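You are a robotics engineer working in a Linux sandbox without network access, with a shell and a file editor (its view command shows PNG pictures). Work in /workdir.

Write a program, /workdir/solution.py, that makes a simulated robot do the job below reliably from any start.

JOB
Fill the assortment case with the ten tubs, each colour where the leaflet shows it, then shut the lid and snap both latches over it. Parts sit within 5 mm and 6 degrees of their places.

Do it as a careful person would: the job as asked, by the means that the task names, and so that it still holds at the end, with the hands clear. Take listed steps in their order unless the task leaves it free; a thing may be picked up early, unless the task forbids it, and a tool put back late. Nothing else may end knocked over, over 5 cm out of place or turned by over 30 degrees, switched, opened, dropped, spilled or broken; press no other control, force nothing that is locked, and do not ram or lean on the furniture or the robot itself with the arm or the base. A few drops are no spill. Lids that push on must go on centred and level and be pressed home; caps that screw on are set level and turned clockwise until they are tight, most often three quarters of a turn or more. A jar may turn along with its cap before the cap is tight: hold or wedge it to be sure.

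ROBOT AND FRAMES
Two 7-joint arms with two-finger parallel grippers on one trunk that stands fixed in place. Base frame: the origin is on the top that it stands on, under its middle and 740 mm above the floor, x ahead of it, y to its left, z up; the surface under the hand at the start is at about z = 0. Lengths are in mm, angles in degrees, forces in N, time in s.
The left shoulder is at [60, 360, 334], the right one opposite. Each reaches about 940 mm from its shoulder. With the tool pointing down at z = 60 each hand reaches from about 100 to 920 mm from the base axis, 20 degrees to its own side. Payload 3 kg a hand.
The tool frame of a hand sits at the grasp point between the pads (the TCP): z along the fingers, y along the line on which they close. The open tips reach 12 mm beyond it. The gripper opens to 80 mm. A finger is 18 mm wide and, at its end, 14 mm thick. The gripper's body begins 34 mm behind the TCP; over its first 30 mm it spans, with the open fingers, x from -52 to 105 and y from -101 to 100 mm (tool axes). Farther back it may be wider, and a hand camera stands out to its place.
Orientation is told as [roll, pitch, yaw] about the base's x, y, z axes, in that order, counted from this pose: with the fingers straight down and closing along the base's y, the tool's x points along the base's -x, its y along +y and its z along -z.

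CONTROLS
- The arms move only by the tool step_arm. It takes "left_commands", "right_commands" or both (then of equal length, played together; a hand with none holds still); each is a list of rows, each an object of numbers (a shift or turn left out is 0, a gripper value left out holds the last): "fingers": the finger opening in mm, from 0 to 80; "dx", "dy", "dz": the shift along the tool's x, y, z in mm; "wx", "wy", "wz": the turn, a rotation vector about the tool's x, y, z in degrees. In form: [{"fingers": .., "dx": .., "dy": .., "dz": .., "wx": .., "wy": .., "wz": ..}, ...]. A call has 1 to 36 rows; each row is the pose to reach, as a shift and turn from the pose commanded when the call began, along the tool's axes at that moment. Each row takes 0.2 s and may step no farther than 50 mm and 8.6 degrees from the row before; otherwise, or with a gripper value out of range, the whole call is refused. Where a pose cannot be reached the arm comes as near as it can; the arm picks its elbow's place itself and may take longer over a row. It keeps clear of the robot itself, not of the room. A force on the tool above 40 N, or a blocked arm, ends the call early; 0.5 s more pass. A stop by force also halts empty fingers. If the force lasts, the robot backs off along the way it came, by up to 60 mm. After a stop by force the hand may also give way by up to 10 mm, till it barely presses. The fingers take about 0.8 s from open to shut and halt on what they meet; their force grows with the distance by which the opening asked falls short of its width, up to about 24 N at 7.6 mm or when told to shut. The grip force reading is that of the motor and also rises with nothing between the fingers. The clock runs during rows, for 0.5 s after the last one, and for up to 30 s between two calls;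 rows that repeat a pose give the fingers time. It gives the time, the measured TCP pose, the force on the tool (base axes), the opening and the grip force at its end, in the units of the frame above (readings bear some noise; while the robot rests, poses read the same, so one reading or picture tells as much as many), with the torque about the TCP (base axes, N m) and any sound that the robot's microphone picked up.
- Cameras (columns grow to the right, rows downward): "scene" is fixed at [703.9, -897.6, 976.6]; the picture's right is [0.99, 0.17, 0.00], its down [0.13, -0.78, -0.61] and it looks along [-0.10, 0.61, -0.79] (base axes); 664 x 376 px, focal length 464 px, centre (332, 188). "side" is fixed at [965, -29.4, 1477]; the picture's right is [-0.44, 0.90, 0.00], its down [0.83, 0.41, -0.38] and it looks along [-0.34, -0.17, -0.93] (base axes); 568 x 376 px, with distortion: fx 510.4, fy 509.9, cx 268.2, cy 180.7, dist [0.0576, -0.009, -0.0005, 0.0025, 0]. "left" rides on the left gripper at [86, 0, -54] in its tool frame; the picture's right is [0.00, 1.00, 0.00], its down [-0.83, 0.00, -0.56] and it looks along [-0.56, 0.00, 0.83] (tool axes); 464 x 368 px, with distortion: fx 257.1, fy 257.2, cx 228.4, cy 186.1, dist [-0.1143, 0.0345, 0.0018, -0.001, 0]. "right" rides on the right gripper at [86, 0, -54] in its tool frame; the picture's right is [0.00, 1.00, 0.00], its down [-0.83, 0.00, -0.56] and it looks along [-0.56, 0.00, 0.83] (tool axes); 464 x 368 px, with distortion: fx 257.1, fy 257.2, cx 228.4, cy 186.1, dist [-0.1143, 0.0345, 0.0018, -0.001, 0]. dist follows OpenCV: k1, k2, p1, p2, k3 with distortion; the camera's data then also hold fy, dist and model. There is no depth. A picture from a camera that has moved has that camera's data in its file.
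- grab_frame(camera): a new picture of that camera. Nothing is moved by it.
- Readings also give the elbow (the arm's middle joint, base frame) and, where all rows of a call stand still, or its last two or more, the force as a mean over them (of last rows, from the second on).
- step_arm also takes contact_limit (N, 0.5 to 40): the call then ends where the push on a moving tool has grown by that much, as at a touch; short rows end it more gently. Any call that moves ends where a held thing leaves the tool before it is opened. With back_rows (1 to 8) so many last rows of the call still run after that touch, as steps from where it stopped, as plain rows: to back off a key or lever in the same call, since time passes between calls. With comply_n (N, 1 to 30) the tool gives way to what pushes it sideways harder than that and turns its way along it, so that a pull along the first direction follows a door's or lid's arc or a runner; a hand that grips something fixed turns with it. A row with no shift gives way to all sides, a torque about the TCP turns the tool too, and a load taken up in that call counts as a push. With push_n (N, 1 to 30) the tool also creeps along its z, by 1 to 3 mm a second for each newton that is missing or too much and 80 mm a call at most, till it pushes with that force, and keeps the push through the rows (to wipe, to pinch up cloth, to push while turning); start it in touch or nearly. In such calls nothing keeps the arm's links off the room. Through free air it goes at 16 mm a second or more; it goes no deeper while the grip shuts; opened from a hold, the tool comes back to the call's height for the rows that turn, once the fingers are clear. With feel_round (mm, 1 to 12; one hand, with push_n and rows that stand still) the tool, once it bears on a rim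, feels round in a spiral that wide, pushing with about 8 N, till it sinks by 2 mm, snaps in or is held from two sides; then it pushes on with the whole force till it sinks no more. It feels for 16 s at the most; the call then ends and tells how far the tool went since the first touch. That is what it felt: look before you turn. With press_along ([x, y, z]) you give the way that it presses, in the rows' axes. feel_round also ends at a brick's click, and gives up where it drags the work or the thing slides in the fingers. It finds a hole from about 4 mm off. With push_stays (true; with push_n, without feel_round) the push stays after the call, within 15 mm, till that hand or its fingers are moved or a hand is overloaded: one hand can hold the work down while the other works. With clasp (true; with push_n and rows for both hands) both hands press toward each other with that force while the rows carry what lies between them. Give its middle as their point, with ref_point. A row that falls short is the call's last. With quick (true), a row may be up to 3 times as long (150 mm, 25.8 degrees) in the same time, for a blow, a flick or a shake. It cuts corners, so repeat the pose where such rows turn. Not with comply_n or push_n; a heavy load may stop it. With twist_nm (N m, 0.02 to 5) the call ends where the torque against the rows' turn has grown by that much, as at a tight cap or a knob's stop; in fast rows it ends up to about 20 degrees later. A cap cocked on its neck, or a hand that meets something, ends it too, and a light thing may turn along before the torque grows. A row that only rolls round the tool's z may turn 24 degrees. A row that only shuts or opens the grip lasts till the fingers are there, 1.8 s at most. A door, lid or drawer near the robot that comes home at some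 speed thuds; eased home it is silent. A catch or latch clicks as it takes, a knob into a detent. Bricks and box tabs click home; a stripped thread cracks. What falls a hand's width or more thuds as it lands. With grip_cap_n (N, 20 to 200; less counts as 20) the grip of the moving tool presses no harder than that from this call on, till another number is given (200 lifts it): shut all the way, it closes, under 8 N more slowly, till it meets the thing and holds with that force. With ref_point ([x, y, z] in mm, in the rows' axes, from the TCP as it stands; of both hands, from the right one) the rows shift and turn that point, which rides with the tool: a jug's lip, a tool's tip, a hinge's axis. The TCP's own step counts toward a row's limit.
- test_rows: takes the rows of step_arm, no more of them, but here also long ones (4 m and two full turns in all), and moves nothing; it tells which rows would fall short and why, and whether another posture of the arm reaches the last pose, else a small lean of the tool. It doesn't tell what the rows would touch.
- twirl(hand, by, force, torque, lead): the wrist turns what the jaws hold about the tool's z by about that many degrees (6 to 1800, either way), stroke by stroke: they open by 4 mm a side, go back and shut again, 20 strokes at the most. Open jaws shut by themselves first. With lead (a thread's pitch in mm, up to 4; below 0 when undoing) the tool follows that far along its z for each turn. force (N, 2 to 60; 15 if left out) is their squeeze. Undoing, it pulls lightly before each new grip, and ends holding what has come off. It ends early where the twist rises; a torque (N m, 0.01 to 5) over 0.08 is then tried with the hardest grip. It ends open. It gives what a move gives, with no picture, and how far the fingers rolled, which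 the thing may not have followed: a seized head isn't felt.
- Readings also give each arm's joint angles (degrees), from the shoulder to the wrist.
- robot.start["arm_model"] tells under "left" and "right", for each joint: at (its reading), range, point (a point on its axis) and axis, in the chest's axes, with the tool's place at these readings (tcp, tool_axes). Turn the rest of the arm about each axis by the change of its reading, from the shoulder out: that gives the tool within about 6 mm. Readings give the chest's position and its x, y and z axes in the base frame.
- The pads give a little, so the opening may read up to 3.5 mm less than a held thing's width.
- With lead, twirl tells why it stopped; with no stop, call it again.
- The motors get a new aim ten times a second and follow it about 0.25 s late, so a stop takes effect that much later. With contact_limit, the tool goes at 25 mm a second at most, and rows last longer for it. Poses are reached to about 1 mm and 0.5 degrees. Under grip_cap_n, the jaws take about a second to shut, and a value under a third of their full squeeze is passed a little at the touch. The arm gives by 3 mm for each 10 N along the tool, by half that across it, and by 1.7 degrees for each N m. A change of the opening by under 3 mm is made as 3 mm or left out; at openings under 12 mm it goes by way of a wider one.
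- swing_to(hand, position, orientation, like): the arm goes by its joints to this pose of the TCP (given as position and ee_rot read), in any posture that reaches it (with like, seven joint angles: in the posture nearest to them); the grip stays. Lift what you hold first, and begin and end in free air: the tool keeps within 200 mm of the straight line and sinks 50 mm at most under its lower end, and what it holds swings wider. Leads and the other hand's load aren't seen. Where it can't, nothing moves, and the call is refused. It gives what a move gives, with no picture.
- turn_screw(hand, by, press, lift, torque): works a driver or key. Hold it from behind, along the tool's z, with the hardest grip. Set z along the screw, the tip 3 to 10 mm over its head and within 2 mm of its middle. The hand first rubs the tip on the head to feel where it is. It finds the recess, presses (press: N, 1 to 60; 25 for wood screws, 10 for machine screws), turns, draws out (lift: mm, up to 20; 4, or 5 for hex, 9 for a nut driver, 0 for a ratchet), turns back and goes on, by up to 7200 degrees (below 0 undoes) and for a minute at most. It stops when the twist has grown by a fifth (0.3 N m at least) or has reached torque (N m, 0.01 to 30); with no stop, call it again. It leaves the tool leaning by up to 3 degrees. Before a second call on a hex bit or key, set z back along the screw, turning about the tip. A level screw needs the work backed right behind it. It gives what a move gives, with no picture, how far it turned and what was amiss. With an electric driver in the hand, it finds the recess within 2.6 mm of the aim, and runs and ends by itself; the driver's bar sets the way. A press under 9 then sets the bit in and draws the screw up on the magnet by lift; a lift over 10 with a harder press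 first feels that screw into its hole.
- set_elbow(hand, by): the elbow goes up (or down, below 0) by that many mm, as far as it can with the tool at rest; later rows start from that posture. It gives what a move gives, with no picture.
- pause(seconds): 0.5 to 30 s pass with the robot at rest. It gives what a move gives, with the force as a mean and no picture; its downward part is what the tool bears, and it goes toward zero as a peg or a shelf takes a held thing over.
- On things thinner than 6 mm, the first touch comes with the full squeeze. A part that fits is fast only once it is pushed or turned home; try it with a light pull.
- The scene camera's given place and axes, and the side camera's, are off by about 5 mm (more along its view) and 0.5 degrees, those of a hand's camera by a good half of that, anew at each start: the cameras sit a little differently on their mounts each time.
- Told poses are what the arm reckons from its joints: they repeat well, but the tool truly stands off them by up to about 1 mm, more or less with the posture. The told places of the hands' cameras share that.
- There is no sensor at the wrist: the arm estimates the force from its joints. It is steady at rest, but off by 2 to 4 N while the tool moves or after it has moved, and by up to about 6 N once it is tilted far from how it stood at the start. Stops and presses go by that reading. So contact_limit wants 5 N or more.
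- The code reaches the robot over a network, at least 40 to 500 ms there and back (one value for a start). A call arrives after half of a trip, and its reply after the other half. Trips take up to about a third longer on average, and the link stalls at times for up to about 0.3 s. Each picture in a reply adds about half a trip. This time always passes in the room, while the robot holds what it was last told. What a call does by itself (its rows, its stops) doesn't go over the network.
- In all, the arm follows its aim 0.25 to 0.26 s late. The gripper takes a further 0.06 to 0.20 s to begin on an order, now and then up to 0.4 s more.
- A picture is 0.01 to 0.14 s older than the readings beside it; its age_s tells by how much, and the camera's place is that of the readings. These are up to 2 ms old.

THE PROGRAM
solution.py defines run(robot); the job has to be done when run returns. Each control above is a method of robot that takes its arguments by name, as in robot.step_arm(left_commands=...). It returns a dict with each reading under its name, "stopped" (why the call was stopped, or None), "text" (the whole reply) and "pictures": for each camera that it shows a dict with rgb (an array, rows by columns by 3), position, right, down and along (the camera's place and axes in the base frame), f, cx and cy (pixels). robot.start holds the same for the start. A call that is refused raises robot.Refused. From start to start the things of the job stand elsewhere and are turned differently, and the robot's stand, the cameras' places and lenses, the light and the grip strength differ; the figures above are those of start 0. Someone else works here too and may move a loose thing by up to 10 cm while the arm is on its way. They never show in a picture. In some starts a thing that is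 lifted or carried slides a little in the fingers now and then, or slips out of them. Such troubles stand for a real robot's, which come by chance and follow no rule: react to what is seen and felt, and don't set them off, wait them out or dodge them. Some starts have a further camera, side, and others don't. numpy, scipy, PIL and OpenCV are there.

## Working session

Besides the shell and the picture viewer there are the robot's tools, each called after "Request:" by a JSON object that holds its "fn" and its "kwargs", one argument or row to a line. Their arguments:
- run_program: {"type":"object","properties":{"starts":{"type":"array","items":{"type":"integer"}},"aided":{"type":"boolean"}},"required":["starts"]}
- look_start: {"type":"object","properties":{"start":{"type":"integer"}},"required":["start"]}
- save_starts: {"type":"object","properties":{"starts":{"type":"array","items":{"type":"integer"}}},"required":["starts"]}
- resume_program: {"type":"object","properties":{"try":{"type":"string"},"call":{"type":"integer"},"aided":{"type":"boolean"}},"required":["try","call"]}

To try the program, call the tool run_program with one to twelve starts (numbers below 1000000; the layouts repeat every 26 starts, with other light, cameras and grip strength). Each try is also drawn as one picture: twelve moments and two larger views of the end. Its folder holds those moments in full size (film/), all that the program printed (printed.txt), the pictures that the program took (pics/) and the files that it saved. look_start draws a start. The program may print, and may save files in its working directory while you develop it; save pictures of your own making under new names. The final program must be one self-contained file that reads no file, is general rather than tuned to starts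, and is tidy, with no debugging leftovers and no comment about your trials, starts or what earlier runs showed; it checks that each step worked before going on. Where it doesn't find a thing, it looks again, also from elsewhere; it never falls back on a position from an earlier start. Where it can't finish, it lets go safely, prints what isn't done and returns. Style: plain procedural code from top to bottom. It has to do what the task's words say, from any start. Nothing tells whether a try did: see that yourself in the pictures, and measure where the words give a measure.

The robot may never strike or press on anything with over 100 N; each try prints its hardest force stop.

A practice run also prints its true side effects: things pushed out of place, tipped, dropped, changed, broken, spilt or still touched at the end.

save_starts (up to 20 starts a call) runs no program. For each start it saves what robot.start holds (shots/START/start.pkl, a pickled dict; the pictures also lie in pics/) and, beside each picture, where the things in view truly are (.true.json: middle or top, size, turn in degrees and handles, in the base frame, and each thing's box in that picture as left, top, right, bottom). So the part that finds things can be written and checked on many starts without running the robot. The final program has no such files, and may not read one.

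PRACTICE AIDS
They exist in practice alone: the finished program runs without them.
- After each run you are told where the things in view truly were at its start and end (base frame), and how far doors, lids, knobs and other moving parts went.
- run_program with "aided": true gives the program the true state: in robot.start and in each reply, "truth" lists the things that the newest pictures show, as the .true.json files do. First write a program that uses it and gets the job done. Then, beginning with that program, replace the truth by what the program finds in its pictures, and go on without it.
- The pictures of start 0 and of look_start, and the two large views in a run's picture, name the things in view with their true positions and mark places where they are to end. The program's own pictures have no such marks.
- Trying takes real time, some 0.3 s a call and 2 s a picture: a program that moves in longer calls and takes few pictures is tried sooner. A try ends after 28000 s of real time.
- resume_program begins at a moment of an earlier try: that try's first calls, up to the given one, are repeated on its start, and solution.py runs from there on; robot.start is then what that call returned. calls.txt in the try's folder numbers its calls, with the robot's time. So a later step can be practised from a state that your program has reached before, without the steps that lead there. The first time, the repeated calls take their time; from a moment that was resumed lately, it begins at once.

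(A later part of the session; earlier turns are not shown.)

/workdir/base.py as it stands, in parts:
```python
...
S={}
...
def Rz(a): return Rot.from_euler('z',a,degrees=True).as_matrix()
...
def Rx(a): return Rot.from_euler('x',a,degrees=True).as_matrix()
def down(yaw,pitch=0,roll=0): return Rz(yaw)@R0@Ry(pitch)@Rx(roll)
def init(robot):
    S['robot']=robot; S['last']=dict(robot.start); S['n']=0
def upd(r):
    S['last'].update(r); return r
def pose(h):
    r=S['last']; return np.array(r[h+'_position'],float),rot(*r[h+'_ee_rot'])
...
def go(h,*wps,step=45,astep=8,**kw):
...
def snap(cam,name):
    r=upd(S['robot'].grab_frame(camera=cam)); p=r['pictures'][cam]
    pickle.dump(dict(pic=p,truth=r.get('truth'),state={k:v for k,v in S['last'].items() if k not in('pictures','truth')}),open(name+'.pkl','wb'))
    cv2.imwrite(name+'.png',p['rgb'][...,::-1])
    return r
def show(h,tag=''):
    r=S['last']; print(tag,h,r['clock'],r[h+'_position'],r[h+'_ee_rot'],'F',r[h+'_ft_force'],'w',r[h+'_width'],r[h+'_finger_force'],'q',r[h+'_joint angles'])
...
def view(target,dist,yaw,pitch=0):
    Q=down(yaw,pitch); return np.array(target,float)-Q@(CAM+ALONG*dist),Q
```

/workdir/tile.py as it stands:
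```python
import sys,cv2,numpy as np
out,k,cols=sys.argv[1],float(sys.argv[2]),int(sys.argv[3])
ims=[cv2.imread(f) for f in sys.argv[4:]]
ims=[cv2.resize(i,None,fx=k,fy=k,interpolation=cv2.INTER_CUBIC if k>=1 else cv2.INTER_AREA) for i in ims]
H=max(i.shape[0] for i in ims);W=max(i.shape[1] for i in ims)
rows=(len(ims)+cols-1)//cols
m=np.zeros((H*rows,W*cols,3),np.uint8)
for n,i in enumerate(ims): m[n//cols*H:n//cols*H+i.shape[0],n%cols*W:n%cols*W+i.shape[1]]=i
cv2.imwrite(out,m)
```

```bash
cd /workdir; cut -c1-170 runs/008_start21/log.txt; sed -n '5,9p;16,34p' runs/008_start47/log.txt | cut -c1-150; python3 tile.py v/t1.png 1.2 2 runs/008_start21/{sc,end}.png
```

```text
start lid 108.0 L 65.0 R 65.0 [490.0, -175.0] 90.0 [0.3, 102.0, 177.6] F [0.9, 0.3, -0.4] [0.9, 0.2, 1.2] 
a80 lid 87.7 L 65.0 R 65.0 [490.0, -175.0] 90.0 [-0.1, 47.4, 182.5] F [0.1, -0.4, -0.3] [1.2, 0.3, 1.0] 
a40 lid 40.0 L 65.0 R 65.0 [490.0, -175.0] 90.0 [-0.2, -31.5, 141.8] F [0.3, -0.6, 0.4] [1.2, 0.3, 1.3] 
a15 lid 15.5 L 65.0 R 65.0 [490.0, -175.0] 90.0 [-0.4, -58.4, 95.1] F [0.1, -0.6, 1.0] [1.1, 0.3, 1.3] 
a6 lid 6.3 L 65.0 R 65.0 [490.0, -175.0] 90.0 [0.4, -62.8, 74.7] F [0.2, -1.9, -0.4] [1.1, 0.3, 1.4] 
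a2 lid 2.7 L 65.0 R 65.0 [490.0, -175.0] 90.0 [0.4, -63.7, 66.7] F [0.3, -0.6, 0.8] [1.1, 0.3, 1.4] 
a0 lid 0.1 L 65.0 R 65.0 [490.0, -175.0] 90.0 [-0.3, -64.2, 62.0] F [0.4, -1.0, 0.7] [1.1, 0.3, 1.4] thud
a-3 lid -0.0 L 65.0 R 65.0 [490.0, -175.0] 90.0 [0.7, -64.9, 59.8] F [-2.7, -1.9, 12.7] [1.1, 0.3, 1.4] 
free lid -0.0 L 64.9 R 64.9 [490.0, -175.0] 90.0 [-0.4, -93.3, 145.2] F [0.5, -0.5, -0.5] [1.2, 0.1, 1.3] 
touch lid -0.0 L 64.9 R 64.9 [490.0, -175.0] 90.0 [29.6, 44.6, 69.5] F [-0.7, -0.6, 1.7] [-0.7, -0.6, 1.7] 
press lid -0.0 L 64.9 R 64.9 [490.0, -175.0] 90.0 [29.4, 44.3, 69.3] F [-9.5, 8.1, 24.8] [-9.5, 8.1, 24.8] 
: [240.9, -344.9, 605.8]
left joints allow a turn about the tool's z of: [310.0, -90.0]
chest position: [-0.0, 0.1, 334.0]
chest axes: [[1.0, 0.0, 0.0003], [0.0, 1.0, -0.0001], [-0.0003, 0.0001, 1.0]]
latch lid -0.0 L 64.9 R 64.9 [490.0, -175.0] 90.0 [-75.2, -107.0, 40.3] F [-0.2, -1.0, -0.1] [-9.2, 7.7, 24.6] 
10 lid -0.0 L 7.2 R 64.9 [490.0, -175.0] 90.0 [-74.2, -78.8, 58.4] F [0.0, -0.7, -1.7] [-8.8, 7.0, 22.7] 
l0 lid -0.0 L 6.8 R 65.0 [490.0, -175.0] 90.0 [-74.6, -78.6, 58.6] F [3.1, -0.7, -2.2] [-8.9, 7.2, 22.9] 
l1 lid -0.0 L 6.2 R 65.0 [490.0, -175.0] 90.0 [-74.9, -78.1, 58.3] F [6.2, -0.6, -2.4] [-8.9, 7.1, 22.9] 
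l2 lid -0.0 L 6.1 R 65.0 [490.0, -175.0] 90.0 [-74.9, -78.1, 59.1] F [7.0, -0.6, -2.5] [-8.9, 7.1, 22.8] 
l3 lid -0.0 L 5.7 R 65.0 [490.0, -175.0] 90.0 [-74.7, -77.8, 59.3] F [10.1, -0.2, -2.9] [-8.6, 6.8, 22.7] 
l4 lid -0.0 L 5.3 R 65.0 [490.0, -175.0] 90.0 [-74.9, -77.6, 59.3] F [12.2, -0.3, -3.0] [-8.9, 6.9, 22.8] 
l5 lid -0.0 L 7.1 R 65.0 [487.0, -176.0] 89.0 [-75.1, -75.7, 57.8] F [0.4, 0.4, -0.9] [0.2, -1.3, 0.9] 
l6 lid -0.0 L 7.1 R 65.0 [487.0, -176.0] 89.0 [-75.0, -74.4, 58.6] F [0.3, -0.2, -0.8] [0.0, -0.7, 1.1] 
l7 lid -0.0 L 7.1 R 65.0 [487.0, -176.0] 89.0 [-74.5, -73.7, 58.7] F [0.7, 0.1, -0.9] [0.2, -0.9, 0.9] 
l8 lid -0.0 L 6.9 R 65.0 [487.0, -176.0] 88.0 [-75.0, -73.2, 58.5] F [1.9, -0.3, -0.9] [0.2, -0.9, 0.9] 
l9 lid -0.0 L 6.9 R 65.0 [486.0, -176.0] 88.0 [-74.5, -72.2, 58.6] F [1.5, -0.5, -1.2] [0.0, -0.9, 0.9] 
l10 lid -0.0 L 7.0 R 65.0 [485.0, -176.0] 88.0 [-74.6, -70.7, 58.7] F [1.5, -1.4, -0.8] [0.2, -0.9, 0.8] 
l11 lid -0.0 L 7.0 R 65.0 [484.0, -176.0] 87.0 [-74.8, -70.0, 58.5] F [1.4, 0.5, -0.4] [0.2, -0.8, 1.0] 
l12 lid -0.0 L 6.9 R 65.0 [484.0, -176.0] 87.0 [-74.5, -69.2, 58.9] F [2.7, -1.4, -0.4] [0.1, -0.9, 0.9] 
l13 lid -0.0 L 6.9 R 65.0 [483.0, -177.0] 87.0 [-75.1, -67.9, 58.5] F [2.2, -0.1, -0.2] [-0.1, -0.9, 1.1] 
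l14 lid -0.0 L 6.8 R 65.0 [482.0, -177.0] 87.0 [-75.0, -67.0, 58.5] F [2.4, -1.8, -0.3] [0.1, -0.9, 0.9] 
l15 lid -0.0 L 6.9 R 65.0 [481.0, -176.0] 87.0 [-74.8, -65.9, 58.5] F [1.7, -1.5, -0.3] [0.2, -0.7, 0.9] 
off lid -0.0 L 7.1 R 65.0 [481.0, -176.0] 87.0 [-75.3, -95.1, 138.7] F [-0.5, -0.6, -0.4] [0.4, -1.0, 0.7] 
end lid -0.0 L 7.1 R 65.0 [481.0, -176.0] 87.0 [-75.0, -95.2, 138.0] F [-0.4, -0.7, -0.8] [1.0, 0.1, 0.3] 
a6 lid 6.3 L 65.0 R 65.0 [490.0, -175.0] 90.0 [0.1, -62.7, 75.4] F [0.8, 0.0, 0.4] [0.0, -1.8, 1.2] 
a2 lid 2.2 L 65.0 R 65.0 [490.0, -175.0] 90.0 [0.0, -63.2, 66.3] F [0.7, -0.6, -0.2] [-0.1, -1.8, 1.3] 
a0 lid -0.0 L 65.0 R 65.0 [490.0, -175.0] 90.0 [0.1, -64.5, 62.0] F [0.0, 0.1, 0.5] [-0.1, -1.6, 1.2] thud
a-3 lid -0.0 L 65.0 R 65.0 [490.0, -175.0] 90.0 [-0.4, -64.5, 59.4] F [-1.3, -3.1, 10.1] [-0.1, -1.7, 1.2] 
free lid -0.0 L 65.0 R 65.0 [490.0, -175.0] 90.0 [-0.3, -93.1, 145.1] F [-0.8, 0.1, -1.0] [0.0, -1.7, 1.3] 
latch lid -0.0 L 65.0 R 65.0 [490.0, -175.0] 90.0 [-74.8, -106.8, 40.3] F [-0.2, 0.7, 0.6] [-10.7, 7.6, 22.5] 
10 lid -0.0 L 7.7 R 65.0 [490.0, -175.0] 90.0 [-75.6, -78.6, 58.3] F [0.2, 1.2, -0.2] [-11.0, 8.3, 23.5] 
l0 lid -0.0 L 6.9 R 65.0 [490.0, -175.0] 90.0 [-75.4, -78.1, 58.7] F [2.7, 1.4, -0.3] [-11.0, 8.1, 23.1] 
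l1 lid -0.0 L 6.7 R 65.0 [490.0, -175.0] 90.0 [-75.4, -77.8, 59.4] F [3.8, 1.3, -0.6] [-10.8, 8.0, 23.2] 
l2 lid -0.0 L 6.5 R 65.0 [490.0, -175.0] 90.0 [-75.0, -77.7, 59.2] F [5.4, 1.1, -0.5] [-10.9, 8.0, 23.1] 
l3 lid -0.0 L 6.1 R 65.0 [490.0, -175.0] 90.0 [-75.0, -77.5, 59.7] F [8.7, 0.9, -1.0] [-10.8, 8.1, 23.1] 
l4 lid -0.0 L 5.9 R 65.0 [490.0, -175.0] 90.0 [-75.5, -77.5, 60.5] F [10.3, 1.1, -1.2] [-10.9, 8.2, 23.2] 
l5 lid -0.0 L 5.6 R 65.0 [490.0, -175.0] 90.0 [-75.4, -77.4, 60.6] F [11.9, 1.1, -1.4] [-10.6, 8.0, 23.0] 
l6 lid -0.0 L 6.0 R 65.0 [488.0, -176.0] 89.0 [-75.2, -75.0, 60.3] F [9.8, 1.2, -0.3] [-9.0, 6.9, 23.7] 
l7 lid -0.0 L 5.6 R 65.0 [488.0, -176.0] 89.0 [-75.3, -74.8, 60.4] F [12.1, 1.6, -0.3] [-9.2, 7.0, 23.9] 
l8 lid -0.0 L 6.0 R 65.0 [487.0, -176.0] 88.0 [-75.4, -72.6, 59.7] F [10.0, 1.2, 0.0] [-8.9, 6.1, 24.0] 
l9 lid -0.0 L 6.0 R 65.0 [486.0, -177.0] 88.0 [-75.4, -71.7, 60.0] F [9.9, 1.0, 0.1] [-8.5, 5.5, 23.6] 
l10 lid -0.0 L 5.9 R 65.0 [486.0, -177.0] 88.0 [-75.4, -70.8, 59.7] F [10.6, 1.2, 0.0] [-8.7, 5.3, 23.3] 
l11 lid -0.0 L 5.7 R 65.0 [486.0, -177.0] 88.0 [-75.5, -70.6, 59.7] F [12.4, 1.0, -0.1] [-8.6, 5.4, 23.3] 
l12 lid -0.0 L 5.7 R 65.0 [486.0, -177.0] 88.0 [-75.5, -70.6, 59.7] F [12.4, 1.0, -0.2] [-8.7, 5.2, 23.3] 
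l13 lid -0.0 L 6.0 R 65.0 [484.0, -178.0] 87.0 [-75.7, -68.5, 59.5] F [10.4, 0.8, 0.1] [-6.1, 4.2, 22.6] 
l14 lid -0.0 L 5.9 R 65.0 [483.0, -178.0] 86.0 [-75.6, -67.2, 59.3] F [11.2, 0.5, -0.1] [-7.6, 5.9, 24.7] 
l15 lid -0.0 L 5.7 R 65.0 [483.0, -178.0] 86.0 [-75.7, -67.0, 59.6] F [12.5, 0.0, -0.3] [-7.5, 5.9, 24.8] 
off lid -0.0 L 7.2 R 65.0 [483.0, -178.0] 86.0 [-74.2, -92.6, 137.9] F [-0.4, 0.5, -1.0] [-7.1, 5.7, 24.6] 
```

View /workdir/v/t1.png

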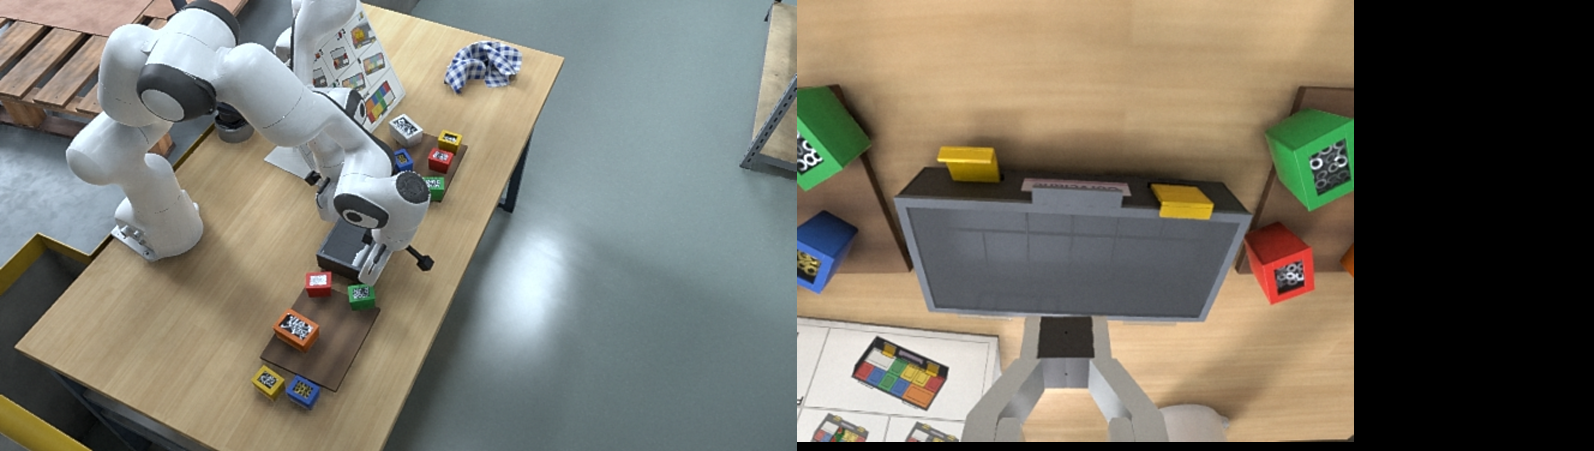

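```bash
cd /workdir
cat > e1.py <<'EOF'
LOG=[]
def st(tag,h='left'):
    T={t['name']:t for t in S['last']['truth']}; r=S['last']
    LOG.append(' '.join(map(str,(tag,T['case lid']['now'],'R',T['right case latch']['now'],T['assortment case']['centre'][:2],T['assortment case']['yaw'],np.round(C.T@(pose(h)[0]-O),1).tolist(),'F',r['left_ft_force'],r['right_ft_force'],r.pop('heard',''),r['stopped'] or ''))))
O=np.array([487.3,-175,0]); C=Rz(90)
def W(x,y,z): return O+C@[x,y,z]
def run(robot):
    init(robot)
    h='right'
    go('left',([560,300,350],down(0)))
    go(h,([450,-175,330],down(0)))
    def arc(a):
        roll=np.interp(a,[0,70,108],[30,10,-10]); Q=C@Rx(roll)@down(0); t=np.radians(a); w=np.interp(a,[10,60],[40,22])
        return W(0,61.5-133*np.cos(t),53+133*np.sin(t))+Q@[0,np.interp(a,[85,108],[w/2,0]),np.interp(a,[0,70,108],[-2,2,2])],Q,w
    p,Q,w=arc(108)
    go(h,(p+[0,0,60],Q,22),(p,Q)); st('start',h)
    for a0,a1 in ((105,80),(75,40),(35,15),(12,6),(4,2),(1,0),(-1,-2)):
        go(h,*[arc(a) for a in np.linspace(a0,a1,6)]); st(f'a{a1}',h)
    go(h,(pose(h)[0]+C@[0,-10,0],pose(h)[1]),(pose(h)[0]+C@[0,-30,90],pose(h)[1])); st('free',h)
    Qb=down(0,-15); pb=W(75,61,43)-Qb@[-9,0,12]
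    go(h,(W(75,90,150),Qb,0),(pb+C@[0,10,60],Qb),(pb+C@[0,10,0],Qb),(pb,Qb)); st('back',h); show(h)
    h='left'; Q=down(180,-15)
    def la(x,a): a=np.radians(a); return W(x,-62.5-31*np.sin(a)-1.5,27+31*np.cos(a))-Q@[-9,0,3]
    go(h,([620,200,300],down(-100)),([620,100,250],Q,0))
    go(h,(la(75,65)+C@[0,-5,60],Q,0),(la(75,65)+C@[0,-5,0],Q)); st('latch'); show(h)
    go(h,*[(la(75,a),Q) for a in (65,55,45,35,25,15,10)]); st('10'); snap('scene','sc')
    v=Q.T@C@[0,1,0]
    for i in range(22):
        upd(robot.step_arm(left_commands=[dict(dx=v[0],dy=v[1],dz=v[2])])); st(f'l{i}')
        if np.linalg.norm(S['last']['left_ft_force'])>32: break
    go(h,(pose(h)[0]+C@[0,-20,0],Q),(pose(h)[0]+C@[0,-30,80],Q)); st('off')
    go('right',(W(75,90,150),Qb),([400,-500,300],down(0)));st('end')
    go(h,view(W(0,-30,50),220,180,0)); snap(h,'end')
    open('log.txt','w').write('\n'.join(LOG))
EOF
cat base.py e1.py > solution.py
```

```text
(no output)
```

Request:
{"fn": "run_program", "kwargs": {
  "starts": [21,47],
  "aided": true
}}

```text
start 21: the program ran to its end; ended at 60 s after 42 calls; force stops 0; side effects: none; picture: runs/009_start21/film.png
truly, at the start (base frame, mm): assortment case middle [490.0, -175.0, 26.0], turned 90.0 degrees; red tub middle [467.0, -361.0, 34.0], turned 118.0 degrees; yellow tub middle [485.0, -601.0, 22.0], turned -100.0 degrees; yellow tub middle [565.0, 170.0, 34.0], turned 92.0 degrees; green tub middle [567.0, -350.0, 34.0], turned -56.0 degrees; white tub middle [441.0, 160.0, 34.0], turned -27.0 degrees; orange tub middle [480.0, -480.0, 34.0], turned 173.0 degrees; blue tub middle [558.0, -589.0, 22.0], turned -94.0 degrees; green tub middle [585.0, 3.0, 34.0], turned 114.0 degrees; blue tub middle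 [481.0, 50.0, 34.0], turned 51.0 degrees; red tub middle [568.0, 98.0, 34.0], turned 92.0 degrees; right case latch middle [565.0, -100.0, 35.0], turned to 65.0 degrees (shut 0.0, open 65.0); right tub board middle [520.0, 96.0, 6.0], turned 92.0 degrees; case lid middle [406.0, -175.0, 113.0], turned to 108.0 degrees (shut 0.0, open 108.0); left tub board middle [520.0, -450.0, 6.0], turned 90.0 degrees; left case latch middle [565.0, -250.0, 35.0], turned to 65.0 degrees (shut 0.0, open 65.0)
truly, at the end (base frame, mm): assortment case middle [489.0, -173.0, 26.0], turned 90.0 degrees; red tub middle [467.0, -361.0, 34.0], turned 118.0 degrees; yellow tub middle [485.0, -601.0, 22.0], turned -100.0 degrees; yellow tub middle [565.0, 170.0, 34.0], turned 92.0 degrees; green tub middle [567.0, -350.0, 34.0], turned -56.0 degrees; white tub middle [441.0, 160.0, 34.0], turned -27.0 degrees; orange tub middle [480.0, -480.0, 34.0], turned 173.0 degrees; blue tub middle [558.0, -589.0, 22.0], turned -94.0 degrees; green tub middle [585.0, 3.0, 34.0], turned 114.0 degrees; blue tub middle [481.0, 50.0, 34.0], turned 51.0 degrees; red tub middle [568.0, 98.0, 34.0], turned 92.0 degrees; case lid middle [488.0, -174.0, 53.0], turned to -0.0 degrees (shut 0.0, open 108.0); right case latch middle [550.0, -98.0, 45.0], turned to 7.2 degrees (shut 0.0, open 65.0); left case latch middle [565.0, -248.0, 35.0], turned to 65.0 degrees (shut 0.0, open 65.0); left tub board middle [520.0, -450.0, 6.0], turned 90.0 degrees; right tub board middle [520.0, 96.0, 6.0], turned 92.0 degrees
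truly, parts that move: right case latch turns from 0 (shut) to 65 (open) degrees: 65 at the start, 5.4 to 65 on the way, 7.2 at the end; case lid turns from 0 (shut) to 108 (open) degrees: 108 at the start, -0 to 108 on the way, -0 at the end; left case latch turns from 0 (shut) to 65 (open) degrees: 65 at the start, 65 to 65 on the way, 65 at the end
 right 26.2 [414.1, -99.1, 52.0] [0.2, -15.0, 0.1] F [-0.3, -0.4, -1.7] w 0.0 19.9 q [29.0, 19.3, -0.4, 145.5, -74.5, 7.0, 102.0]
 left 34.5 [594.6, -100.8, 41.3] [0.2, -15.1, 180.0] F [0.4, -0.4, 0.6] w 0.0 18.8 q [32.3, 57.5, 9.0, 71.7, 2.0, 63.0, -143.1]

start 47: the program ran to its end; ended at 59 s after 42 calls; force stops 0; side effects: none; picture: runs/009_start47/film.png
truly, at the start (base frame, mm): assortment case middle [490.0, -175.0, 26.0], turned 90.0 degrees; red tub middle [467.0, -361.0, 34.0], turned 118.0 degrees; yellow tub middle [485.0, -601.0, 22.0], turned -100.0 degrees; yellow tub middle [565.0, 170.0, 34.0], turned 92.0 degrees; green tub middle [567.0, -350.0, 34.0], turned -56.0 degrees; white tub middle [441.0, 160.0, 34.0], turned -27.0 degrees; orange tub middle [480.0, -480.0, 34.0], turned 173.0 degrees; blue tub middle [558.0, -589.0, 22.0], turned -94.0 degrees; green tub middle [585.0, 3.0, 34.0], turned 114.0 degrees; blue tub middle [481.0, 50.0, 34.0], turned 51.0 degrees; red tub middle [568.0, 98.0, 34.0], turned 92.0 degrees; right case latch middle [565.0, -100.0, 35.0], turned to 65.0 degrees (shut 0.0, open 65.0); case lid middle [406.0, -175.0, 113.0], turned to 108.0 degrees (shut 0.0, open 108.0); left tub board middle [520.0, -450.0, 6.0], turned 90.0 degrees; left case latch middle [565.0, -250.0, 35.0], turned to 65.0 degrees (shut 0.0, open 65.0);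 right tub board middle [520.0, 96.0, 6.0], turned 92.0 degrees
truly, at the end (base frame, mm): assortment case middle [489.0, -174.0, 26.0], turned 90.0 degrees; red tub middle [467.0, -361.0, 34.0], turned 118.0 degrees; yellow tub middle [485.0, -601.0, 22.0], turned -100.0 degrees; yellow tub middle [565.0, 170.0, 34.0], turned 92.0 degrees; green tub middle [567.0, -350.0, 34.0], turned -56.0 degrees; white tub middle [441.0, 160.0, 34.0], turned -27.0 degrees; orange tub middle [480.0, -480.0, 34.0], turned 173.0 degrees; blue tub middle [558.0, -589.0, 22.0], turned -94.0 degrees; green tub middle [585.0, 3.0, 34.0], turned 114.0 degrees; blue tub middle [481.0, 50.0, 34.0], turned 51.0 degrees; red tub middle [568.0, 98.0, 34.0], turned 92.0 degrees; case lid middle [488.0, -174.0, 53.0], turned to -0.0 degrees (shut 0.0, open 108.0); right case latch middle [550.0, -99.0, 45.0], turned to 7.2 degrees (shut 0.0, open 65.0); left case latch middle [564.0, -249.0, 35.0], turned to 65.0 degrees (shut 0.0, open 65.0); left tub board middle [520.0, -450.0, 6.0], turned 90.0 degrees; right tub board middle [520.0, 96.0, 6.0], turned 92.0 degrees
truly, parts that move: right case latch turns from 0 (shut) to 65 (open) degrees: 65 at the start, 5.4 to 65 on the way, 7.2 at the end; case lid turns from 0 (shut) to 108 (open) degrees: 108 at the start, -0 to 108 on the way, -0 at the end; left case latch turns from 0 (shut) to 65 (open) degrees: 65 at the start, 65 to 65 on the way, 65 at the end
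 right 25.6 [414.6, -99.7, 51.5] [0.0, -15.0, -0.2] F [-1.1, 2.2, 1.6] w 0.0 18.1 q [31.9, 19.3, -3.1, 145.6, -72.7, 6.6, 101.2]
 left 33.2 [594.2, -100.1, 40.0] [0.0, -14.8, -179.8] F [-0.7, -0.4, 0.2] w 0.0 18.1 q [32.9, 57.3, 8.2, 72.2, 2.4, 62.5, -143.1]
```

```bash
cd /workdir; cut -c1-150 runs/009_start21/log.txt; echo; sed -n '6,8p;13,40p' runs/009_start47/log.txt | cut -c1-120; python3 tile.py v/t1.png 1.2 2 runs/009_start21/{sc,end}.png
```

```text
start 108.0 R 65.0 [490.0, -175.0] 90.0 [0.1, 101.7, 177.2] F [1.2, -0.1, 0.1] [0.1, -0.1, -1.0]  
a80 88.4 R 65.0 [490.0, -175.0] 90.0 [-0.3, 49.3, 182.1] F [1.2, -0.1, 0.4] [-1.0, -0.5, -0.1]  
a40 40.5 R 65.0 [490.0, -175.0] 90.0 [0.5, -26.4, 143.6] F [1.0, -0.1, 0.5] [-0.5, -1.9, 0.4]  
a15 16.1 R 65.0 [490.0, -175.0] 90.0 [0.1, -50.2, 96.9] F [1.1, -0.2, 0.6] [-0.3, -2.3, 0.6]  
a6 6.6 R 65.0 [490.0, -175.0] 90.0 [-0.2, -53.9, 77.6] F [1.1, -0.2, 0.6] [1.8, -1.3, 0.6]  
a2 2.7 R 65.0 [490.0, -175.0] 90.0 [0.1, -54.8, 69.0] F [1.1, -0.2, 0.7] [1.0, -0.7, 1.6]  
a0 0.7 R 65.0 [490.0, -175.0] 90.0 [0.2, -55.5, 65.1] F [1.1, -0.1, 0.6] [0.5, -0.8, -0.2]  
a-2 -0.0 R 65.0 [490.0, -175.0] 90.0 [-0.1, -54.9, 59.5] F [1.1, -0.2, 0.7] [-0.2, -1.1, 0.1]  
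free -0.0 R 65.0 [490.0, -175.0] 90.0 [0.4, -84.5, 150.2] F [1.2, -0.3, 0.7] [-0.6, -1.6, -0.2]  
back -0.0 R 65.0 [490.0, -175.0] 90.0 [75.9, 73.2, 52.0] F [1.6, 0.3, 0.5] [-0.3, -0.4, -1.7]  
latch -0.0 R 65.0 [490.0, -175.0] 90.0 [74.2, -107.3, 41.3] F [0.4, -0.4, 0.6] [-0.3, -1.0, -2.2]  
10 -0.0 R 7.4 [490.0, -175.0] 90.0 [75.7, -78.0, 57.3] F [1.5, 0.0, 1.3] [-0.3, -1.1, -2.0]  
l0 -0.0 R 6.9 [489.0, -175.0] 90.0 [76.4, -77.1, 57.3] F [3.5, 0.1, 1.4] [-0.4, -1.2, -2.0]  
l1 -0.0 R 6.9 [489.0, -175.0] 91.0 [75.7, -76.3, 57.3] F [3.8, 0.2, 1.7] [-0.9, -1.1, -2.0]  
l2 -0.0 R 6.8 [489.0, -175.0] 91.0 [76.0, -75.9, 57.5] F [4.6, -0.1, 1.8] [-2.7, -1.1, -1.8]  
l3 -0.0 R 6.5 [488.0, -174.0] 91.0 [76.6, -75.3, 57.7] F [6.7, 0.0, 1.6] [-4.2, -1.3, -1.9]  
l4 -0.0 R 6.5 [488.0, -174.0] 91.0 [76.6, -75.3, 57.8] F [6.6, 0.0, 1.5] [-4.2, -1.4, -2.0]  
l5 -0.0 R 6.3 [488.0, -174.0] 91.0 [76.6, -74.7, 57.8] F [8.3, 0.0, 1.2] [-5.7, -1.3, -2.2]  
l6 -0.0 R 6.1 [488.0, -174.0] 91.0 [76.9, -74.5, 57.8] F [9.4, -0.1, 1.3] [-6.9, -1.3, -1.9]  
l7 -0.0 R 6.0 [488.0, -174.0] 91.0 [77.1, -74.3, 58.0] F [10.7, -0.3, 1.3] [-7.7, -1.6, -1.9]  
l8 -0.0 R 5.8 [487.0, -174.0] 91.0 [77.1, -73.5, 58.8] F [12.3, -0.2, 0.9] [-9.4, -1.4, -1.9]  
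l9 -0.0 R 5.7 [487.0, -174.0] 91.0 [76.8, -72.7, 58.9] F [13.3, -0.2, 1.2] [-10.5, -1.5, -1.7]  
l10 -0.0 R 5.7 [487.0, -174.0] 91.0 [76.7, -72.3, 59.1] F [14.0, 0.2, 0.8] [-11.1, -1.6, -1.7]  
l11 -0.0 R 5.6 [487.0, -174.0] 91.0 [77.7, -71.9, 58.7] F [14.9, -0.2, 0.4] [-11.5, -1.4, -2.2]  
l12 -0.0 R 5.6 [486.0, -174.0] 91.0 [77.3, -71.4, 58.6] F [15.8, -0.3, 0.3] [-12.8, -1.4, -2.0]  
l13 -0.0 R 5.6 [486.0, -174.0] 91.0 [77.6, -70.7, 58.6] F [17.9, 0.0, 0.3] [-14.5, -1.4, -2.1]  
l14 -0.0 R 5.5 [486.0, -174.0] 91.0 [77.7, -69.9, 59.4] F [18.8, 0.2, 0.8] [-15.6, -1.8, -2.3]  
l15 -0.0 R 5.5 [486.0, -174.0] 91.0 [78.2, -69.6, 59.8] F [19.2, 0.5, 0.9] [-16.2, -1.8, -2.5]  
l16 -0.0 R 5.5 [485.0, -174.0] 91.0 [78.7, -69.0, 59.3] F [20.9, -0.1, 1.3] [-17.3, -1.9, -2.3]  
l17 -0.0 R 5.4 [485.0, -174.0] 91.0 [78.8, -68.3, 60.2] F [21.9, 0.0, 1.6] [-19.1, -2.3, -2.5]  
l18 -0.0 R 5.4 [485.0, -174.0] 91.0 [78.0, -67.9, 60.3] F [22.0, 0.3, 1.6] [-19.4, -2.2, -2.8]  
l19 -0.0 R 5.4 [484.0, -174.0] 92.0 [78.4, -67.5, 60.0] F [22.8, 0.0, 1.6] [-20.2, -2.3, -2.8]  
l20 -0.0 R 5.4 [484.0, -174.0] 92.0 [78.2, -66.5, 60.4] F [24.7, 0.2, 1.6] [-21.4, -2.0, -2.9]  
l21 -0.0 R 5.4 [484.0, -174.0] 92.0 [78.7, -66.0, 60.6] F [26.1, 0.1, 1.4] [-22.8, -2.0, -3.2]  
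off -0.0 R 7.2 [489.0, -173.0] 90.0 [74.8, -86.5, 136.2] F [1.8, 0.2, 1.3] [-0.3, -0.6, -1.2]  
end -0.0 R 7.2 [489.0, -173.0] 90.0 [75.0, -86.7, 136.0] F [2.1, 0.0, 1.1] [1.2, -1.6, -0.6]  

a2 1.5 R 65.0 [489.0, -175.0] 90.0 [-0.5, -55.4, 69.2] F [-0.2, -0.5, 1.1] [0.4, -0.8, -0.5]  
a0 -0.0 R 65.0 [489.0, -175.0] 90.0 [0.5, -54.8, 65.1] F [-0.1, -0.5, 1.0] [0.3, -0.6, -0.3]  
a-2 -0.0 R 65.0 [489.0, -175.0] 90.0 [0.2, -55.2, 59.2] F [-0.2, -0.6, 1.0] [0.1, -0.4, 0.3]  
l0 -0.0 R 7.2 [489.0, -175.0] 90.0 [75.2, -78.4, 58.0] F [0.4, -0.5, -0.9] [-0.1, 2.0, 1.6]  
l1 -0.0 R 6.9 [489.0, -175.0] 90.0 [75.5, -77.5, 58.1] F [2.2, -0.2, -1.5] [-0.7, 2.1, 1.7]  
l2 -0.0 R 6.7 [489.0, -175.0] 90.0 [75.4, -76.8, 57.9] F [3.5, -0.8, -1.4] [-2.5, 2.3, 1.8]  
l3 -0.0 R 6.6 [489.0, -175.0] 90.0 [75.7, -76.6, 57.8] F [4.6, -0.8, -1.7] [-2.9, 2.3, 1.8]  
l4 -0.0 R 6.4 [488.0, -175.0] 90.0 [76.4, -75.8, 57.9] F [5.1, -1.3, -1.4] [-4.8, 2.2, 1.7]  
l5 -0.0 R 6.2 [488.0, -174.0] 90.0 [76.7, -75.5, 58.3] F [5.0, -0.7, -1.8] [-5.6, 2.1, 1.8]  
l6 -0.0 R 6.1 [488.0, -174.0] 91.0 [76.7, -74.8, 57.9] F [6.5, -0.5, -1.9] [-6.5, 1.7, 1.9]  
l7 -0.0 R 5.9 [487.0, -174.0] 91.0 [76.4, -74.5, 58.4] F [8.4, -1.2, -2.4] [-7.7, 1.7, 1.9]  
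l8 -0.0 R 5.8 [487.0, -174.0] 91.0 [76.9, -73.6, 58.5] F [9.5, -1.4, -2.2] [-9.0, 1.5, 2.1]  
l9 -0.0 R 5.7 [487.0, -174.0] 91.0 [77.2, -73.3, 58.7] F [10.0, -0.8, -2.1] [-9.5, 1.4, 2.1]  
l10 -0.0 R 5.6 [487.0, -174.0] 91.0 [76.7, -72.8, 58.9] F [10.8, -0.1, -1.9] [-10.6, 1.4, 2.0]  
l11 -0.0 R 5.5 [486.0, -174.0] 91.0 [77.4, -72.3, 59.6] F [11.9, -0.5, -1.2] [-11.5, 1.7, 1.9]  
l12 -0.0 R 5.5 [486.0, -174.0] 91.0 [77.3, -71.6, 59.3] F [13.8, -1.1, -1.2] [-12.6, 1.5, 1.7]  
l13 -0.0 R 5.5 [486.0, -174.0] 91.0 [77.4, -71.2, 59.1] F [14.4, -1.0, -1.2] [-13.3, 1.4, 1.7]  
l14 -0.0 R 5.5 [486.0, -174.0] 91.0 [77.3, -70.4, 59.7] F [14.9, -0.8, -1.0] [-14.3, 1.4, 1.4]  
l15 -0.0 R 5.5 [485.0, -174.0] 91.0 [77.6, -69.8, 59.9] F [16.4, -0.9, -0.8] [-15.4, 1.4, 1.4]  
l16 -0.0 R 5.5 [485.0, -174.0] 91.0 [77.8, -69.5, 60.2] F [17.0, -0.7, 0.2] [-15.8, 1.3, 1.2]  
l17 -0.0 R 5.4 [485.0, -174.0] 91.0 [78.4, -68.6, 60.3] F [17.8, 0.7, -0.6] [-16.9, 1.3, 1.1]  
l18 -0.0 R 5.4 [485.0, -174.0] 91.0 [78.1, -68.5, 60.0] F [18.0, 0.2, -0.7] [-17.4, 1.3, 1.0]  
l19 -0.0 R 5.4 [484.0, -174.0] 91.0 [78.0, -67.8, 60.8] F [20.5, 0.3, -0.7] [-18.8, 1.5, 0.9]  
l20 -0.0 R 5.4 [484.0, -174.0] 91.0 [78.0, -67.4, 60.9] F [21.0, 0.2, -0.6] [-19.6, 1.5, 0.7]  
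l21 -0.0 R 5.4 [483.0, -174.0] 91.0 [78.5, -66.4, 61.4] F [23.0, -0.4, -0.9] [-20.8, 1.4, 0.3]  
off -0.0 R 7.2 [489.0, -174.0] 90.0 [75.1, -87.0, 137.1] F [0.0, -0.8, -2.0] [-2.1, 1.7, 2.1]  
end -0.0 R 7.2 [489.0, -174.0] 90.0 [74.9, -87.4, 136.9] F [-0.4, -1.4, -0.5] [0.3, 1.3, 0.5]  
```

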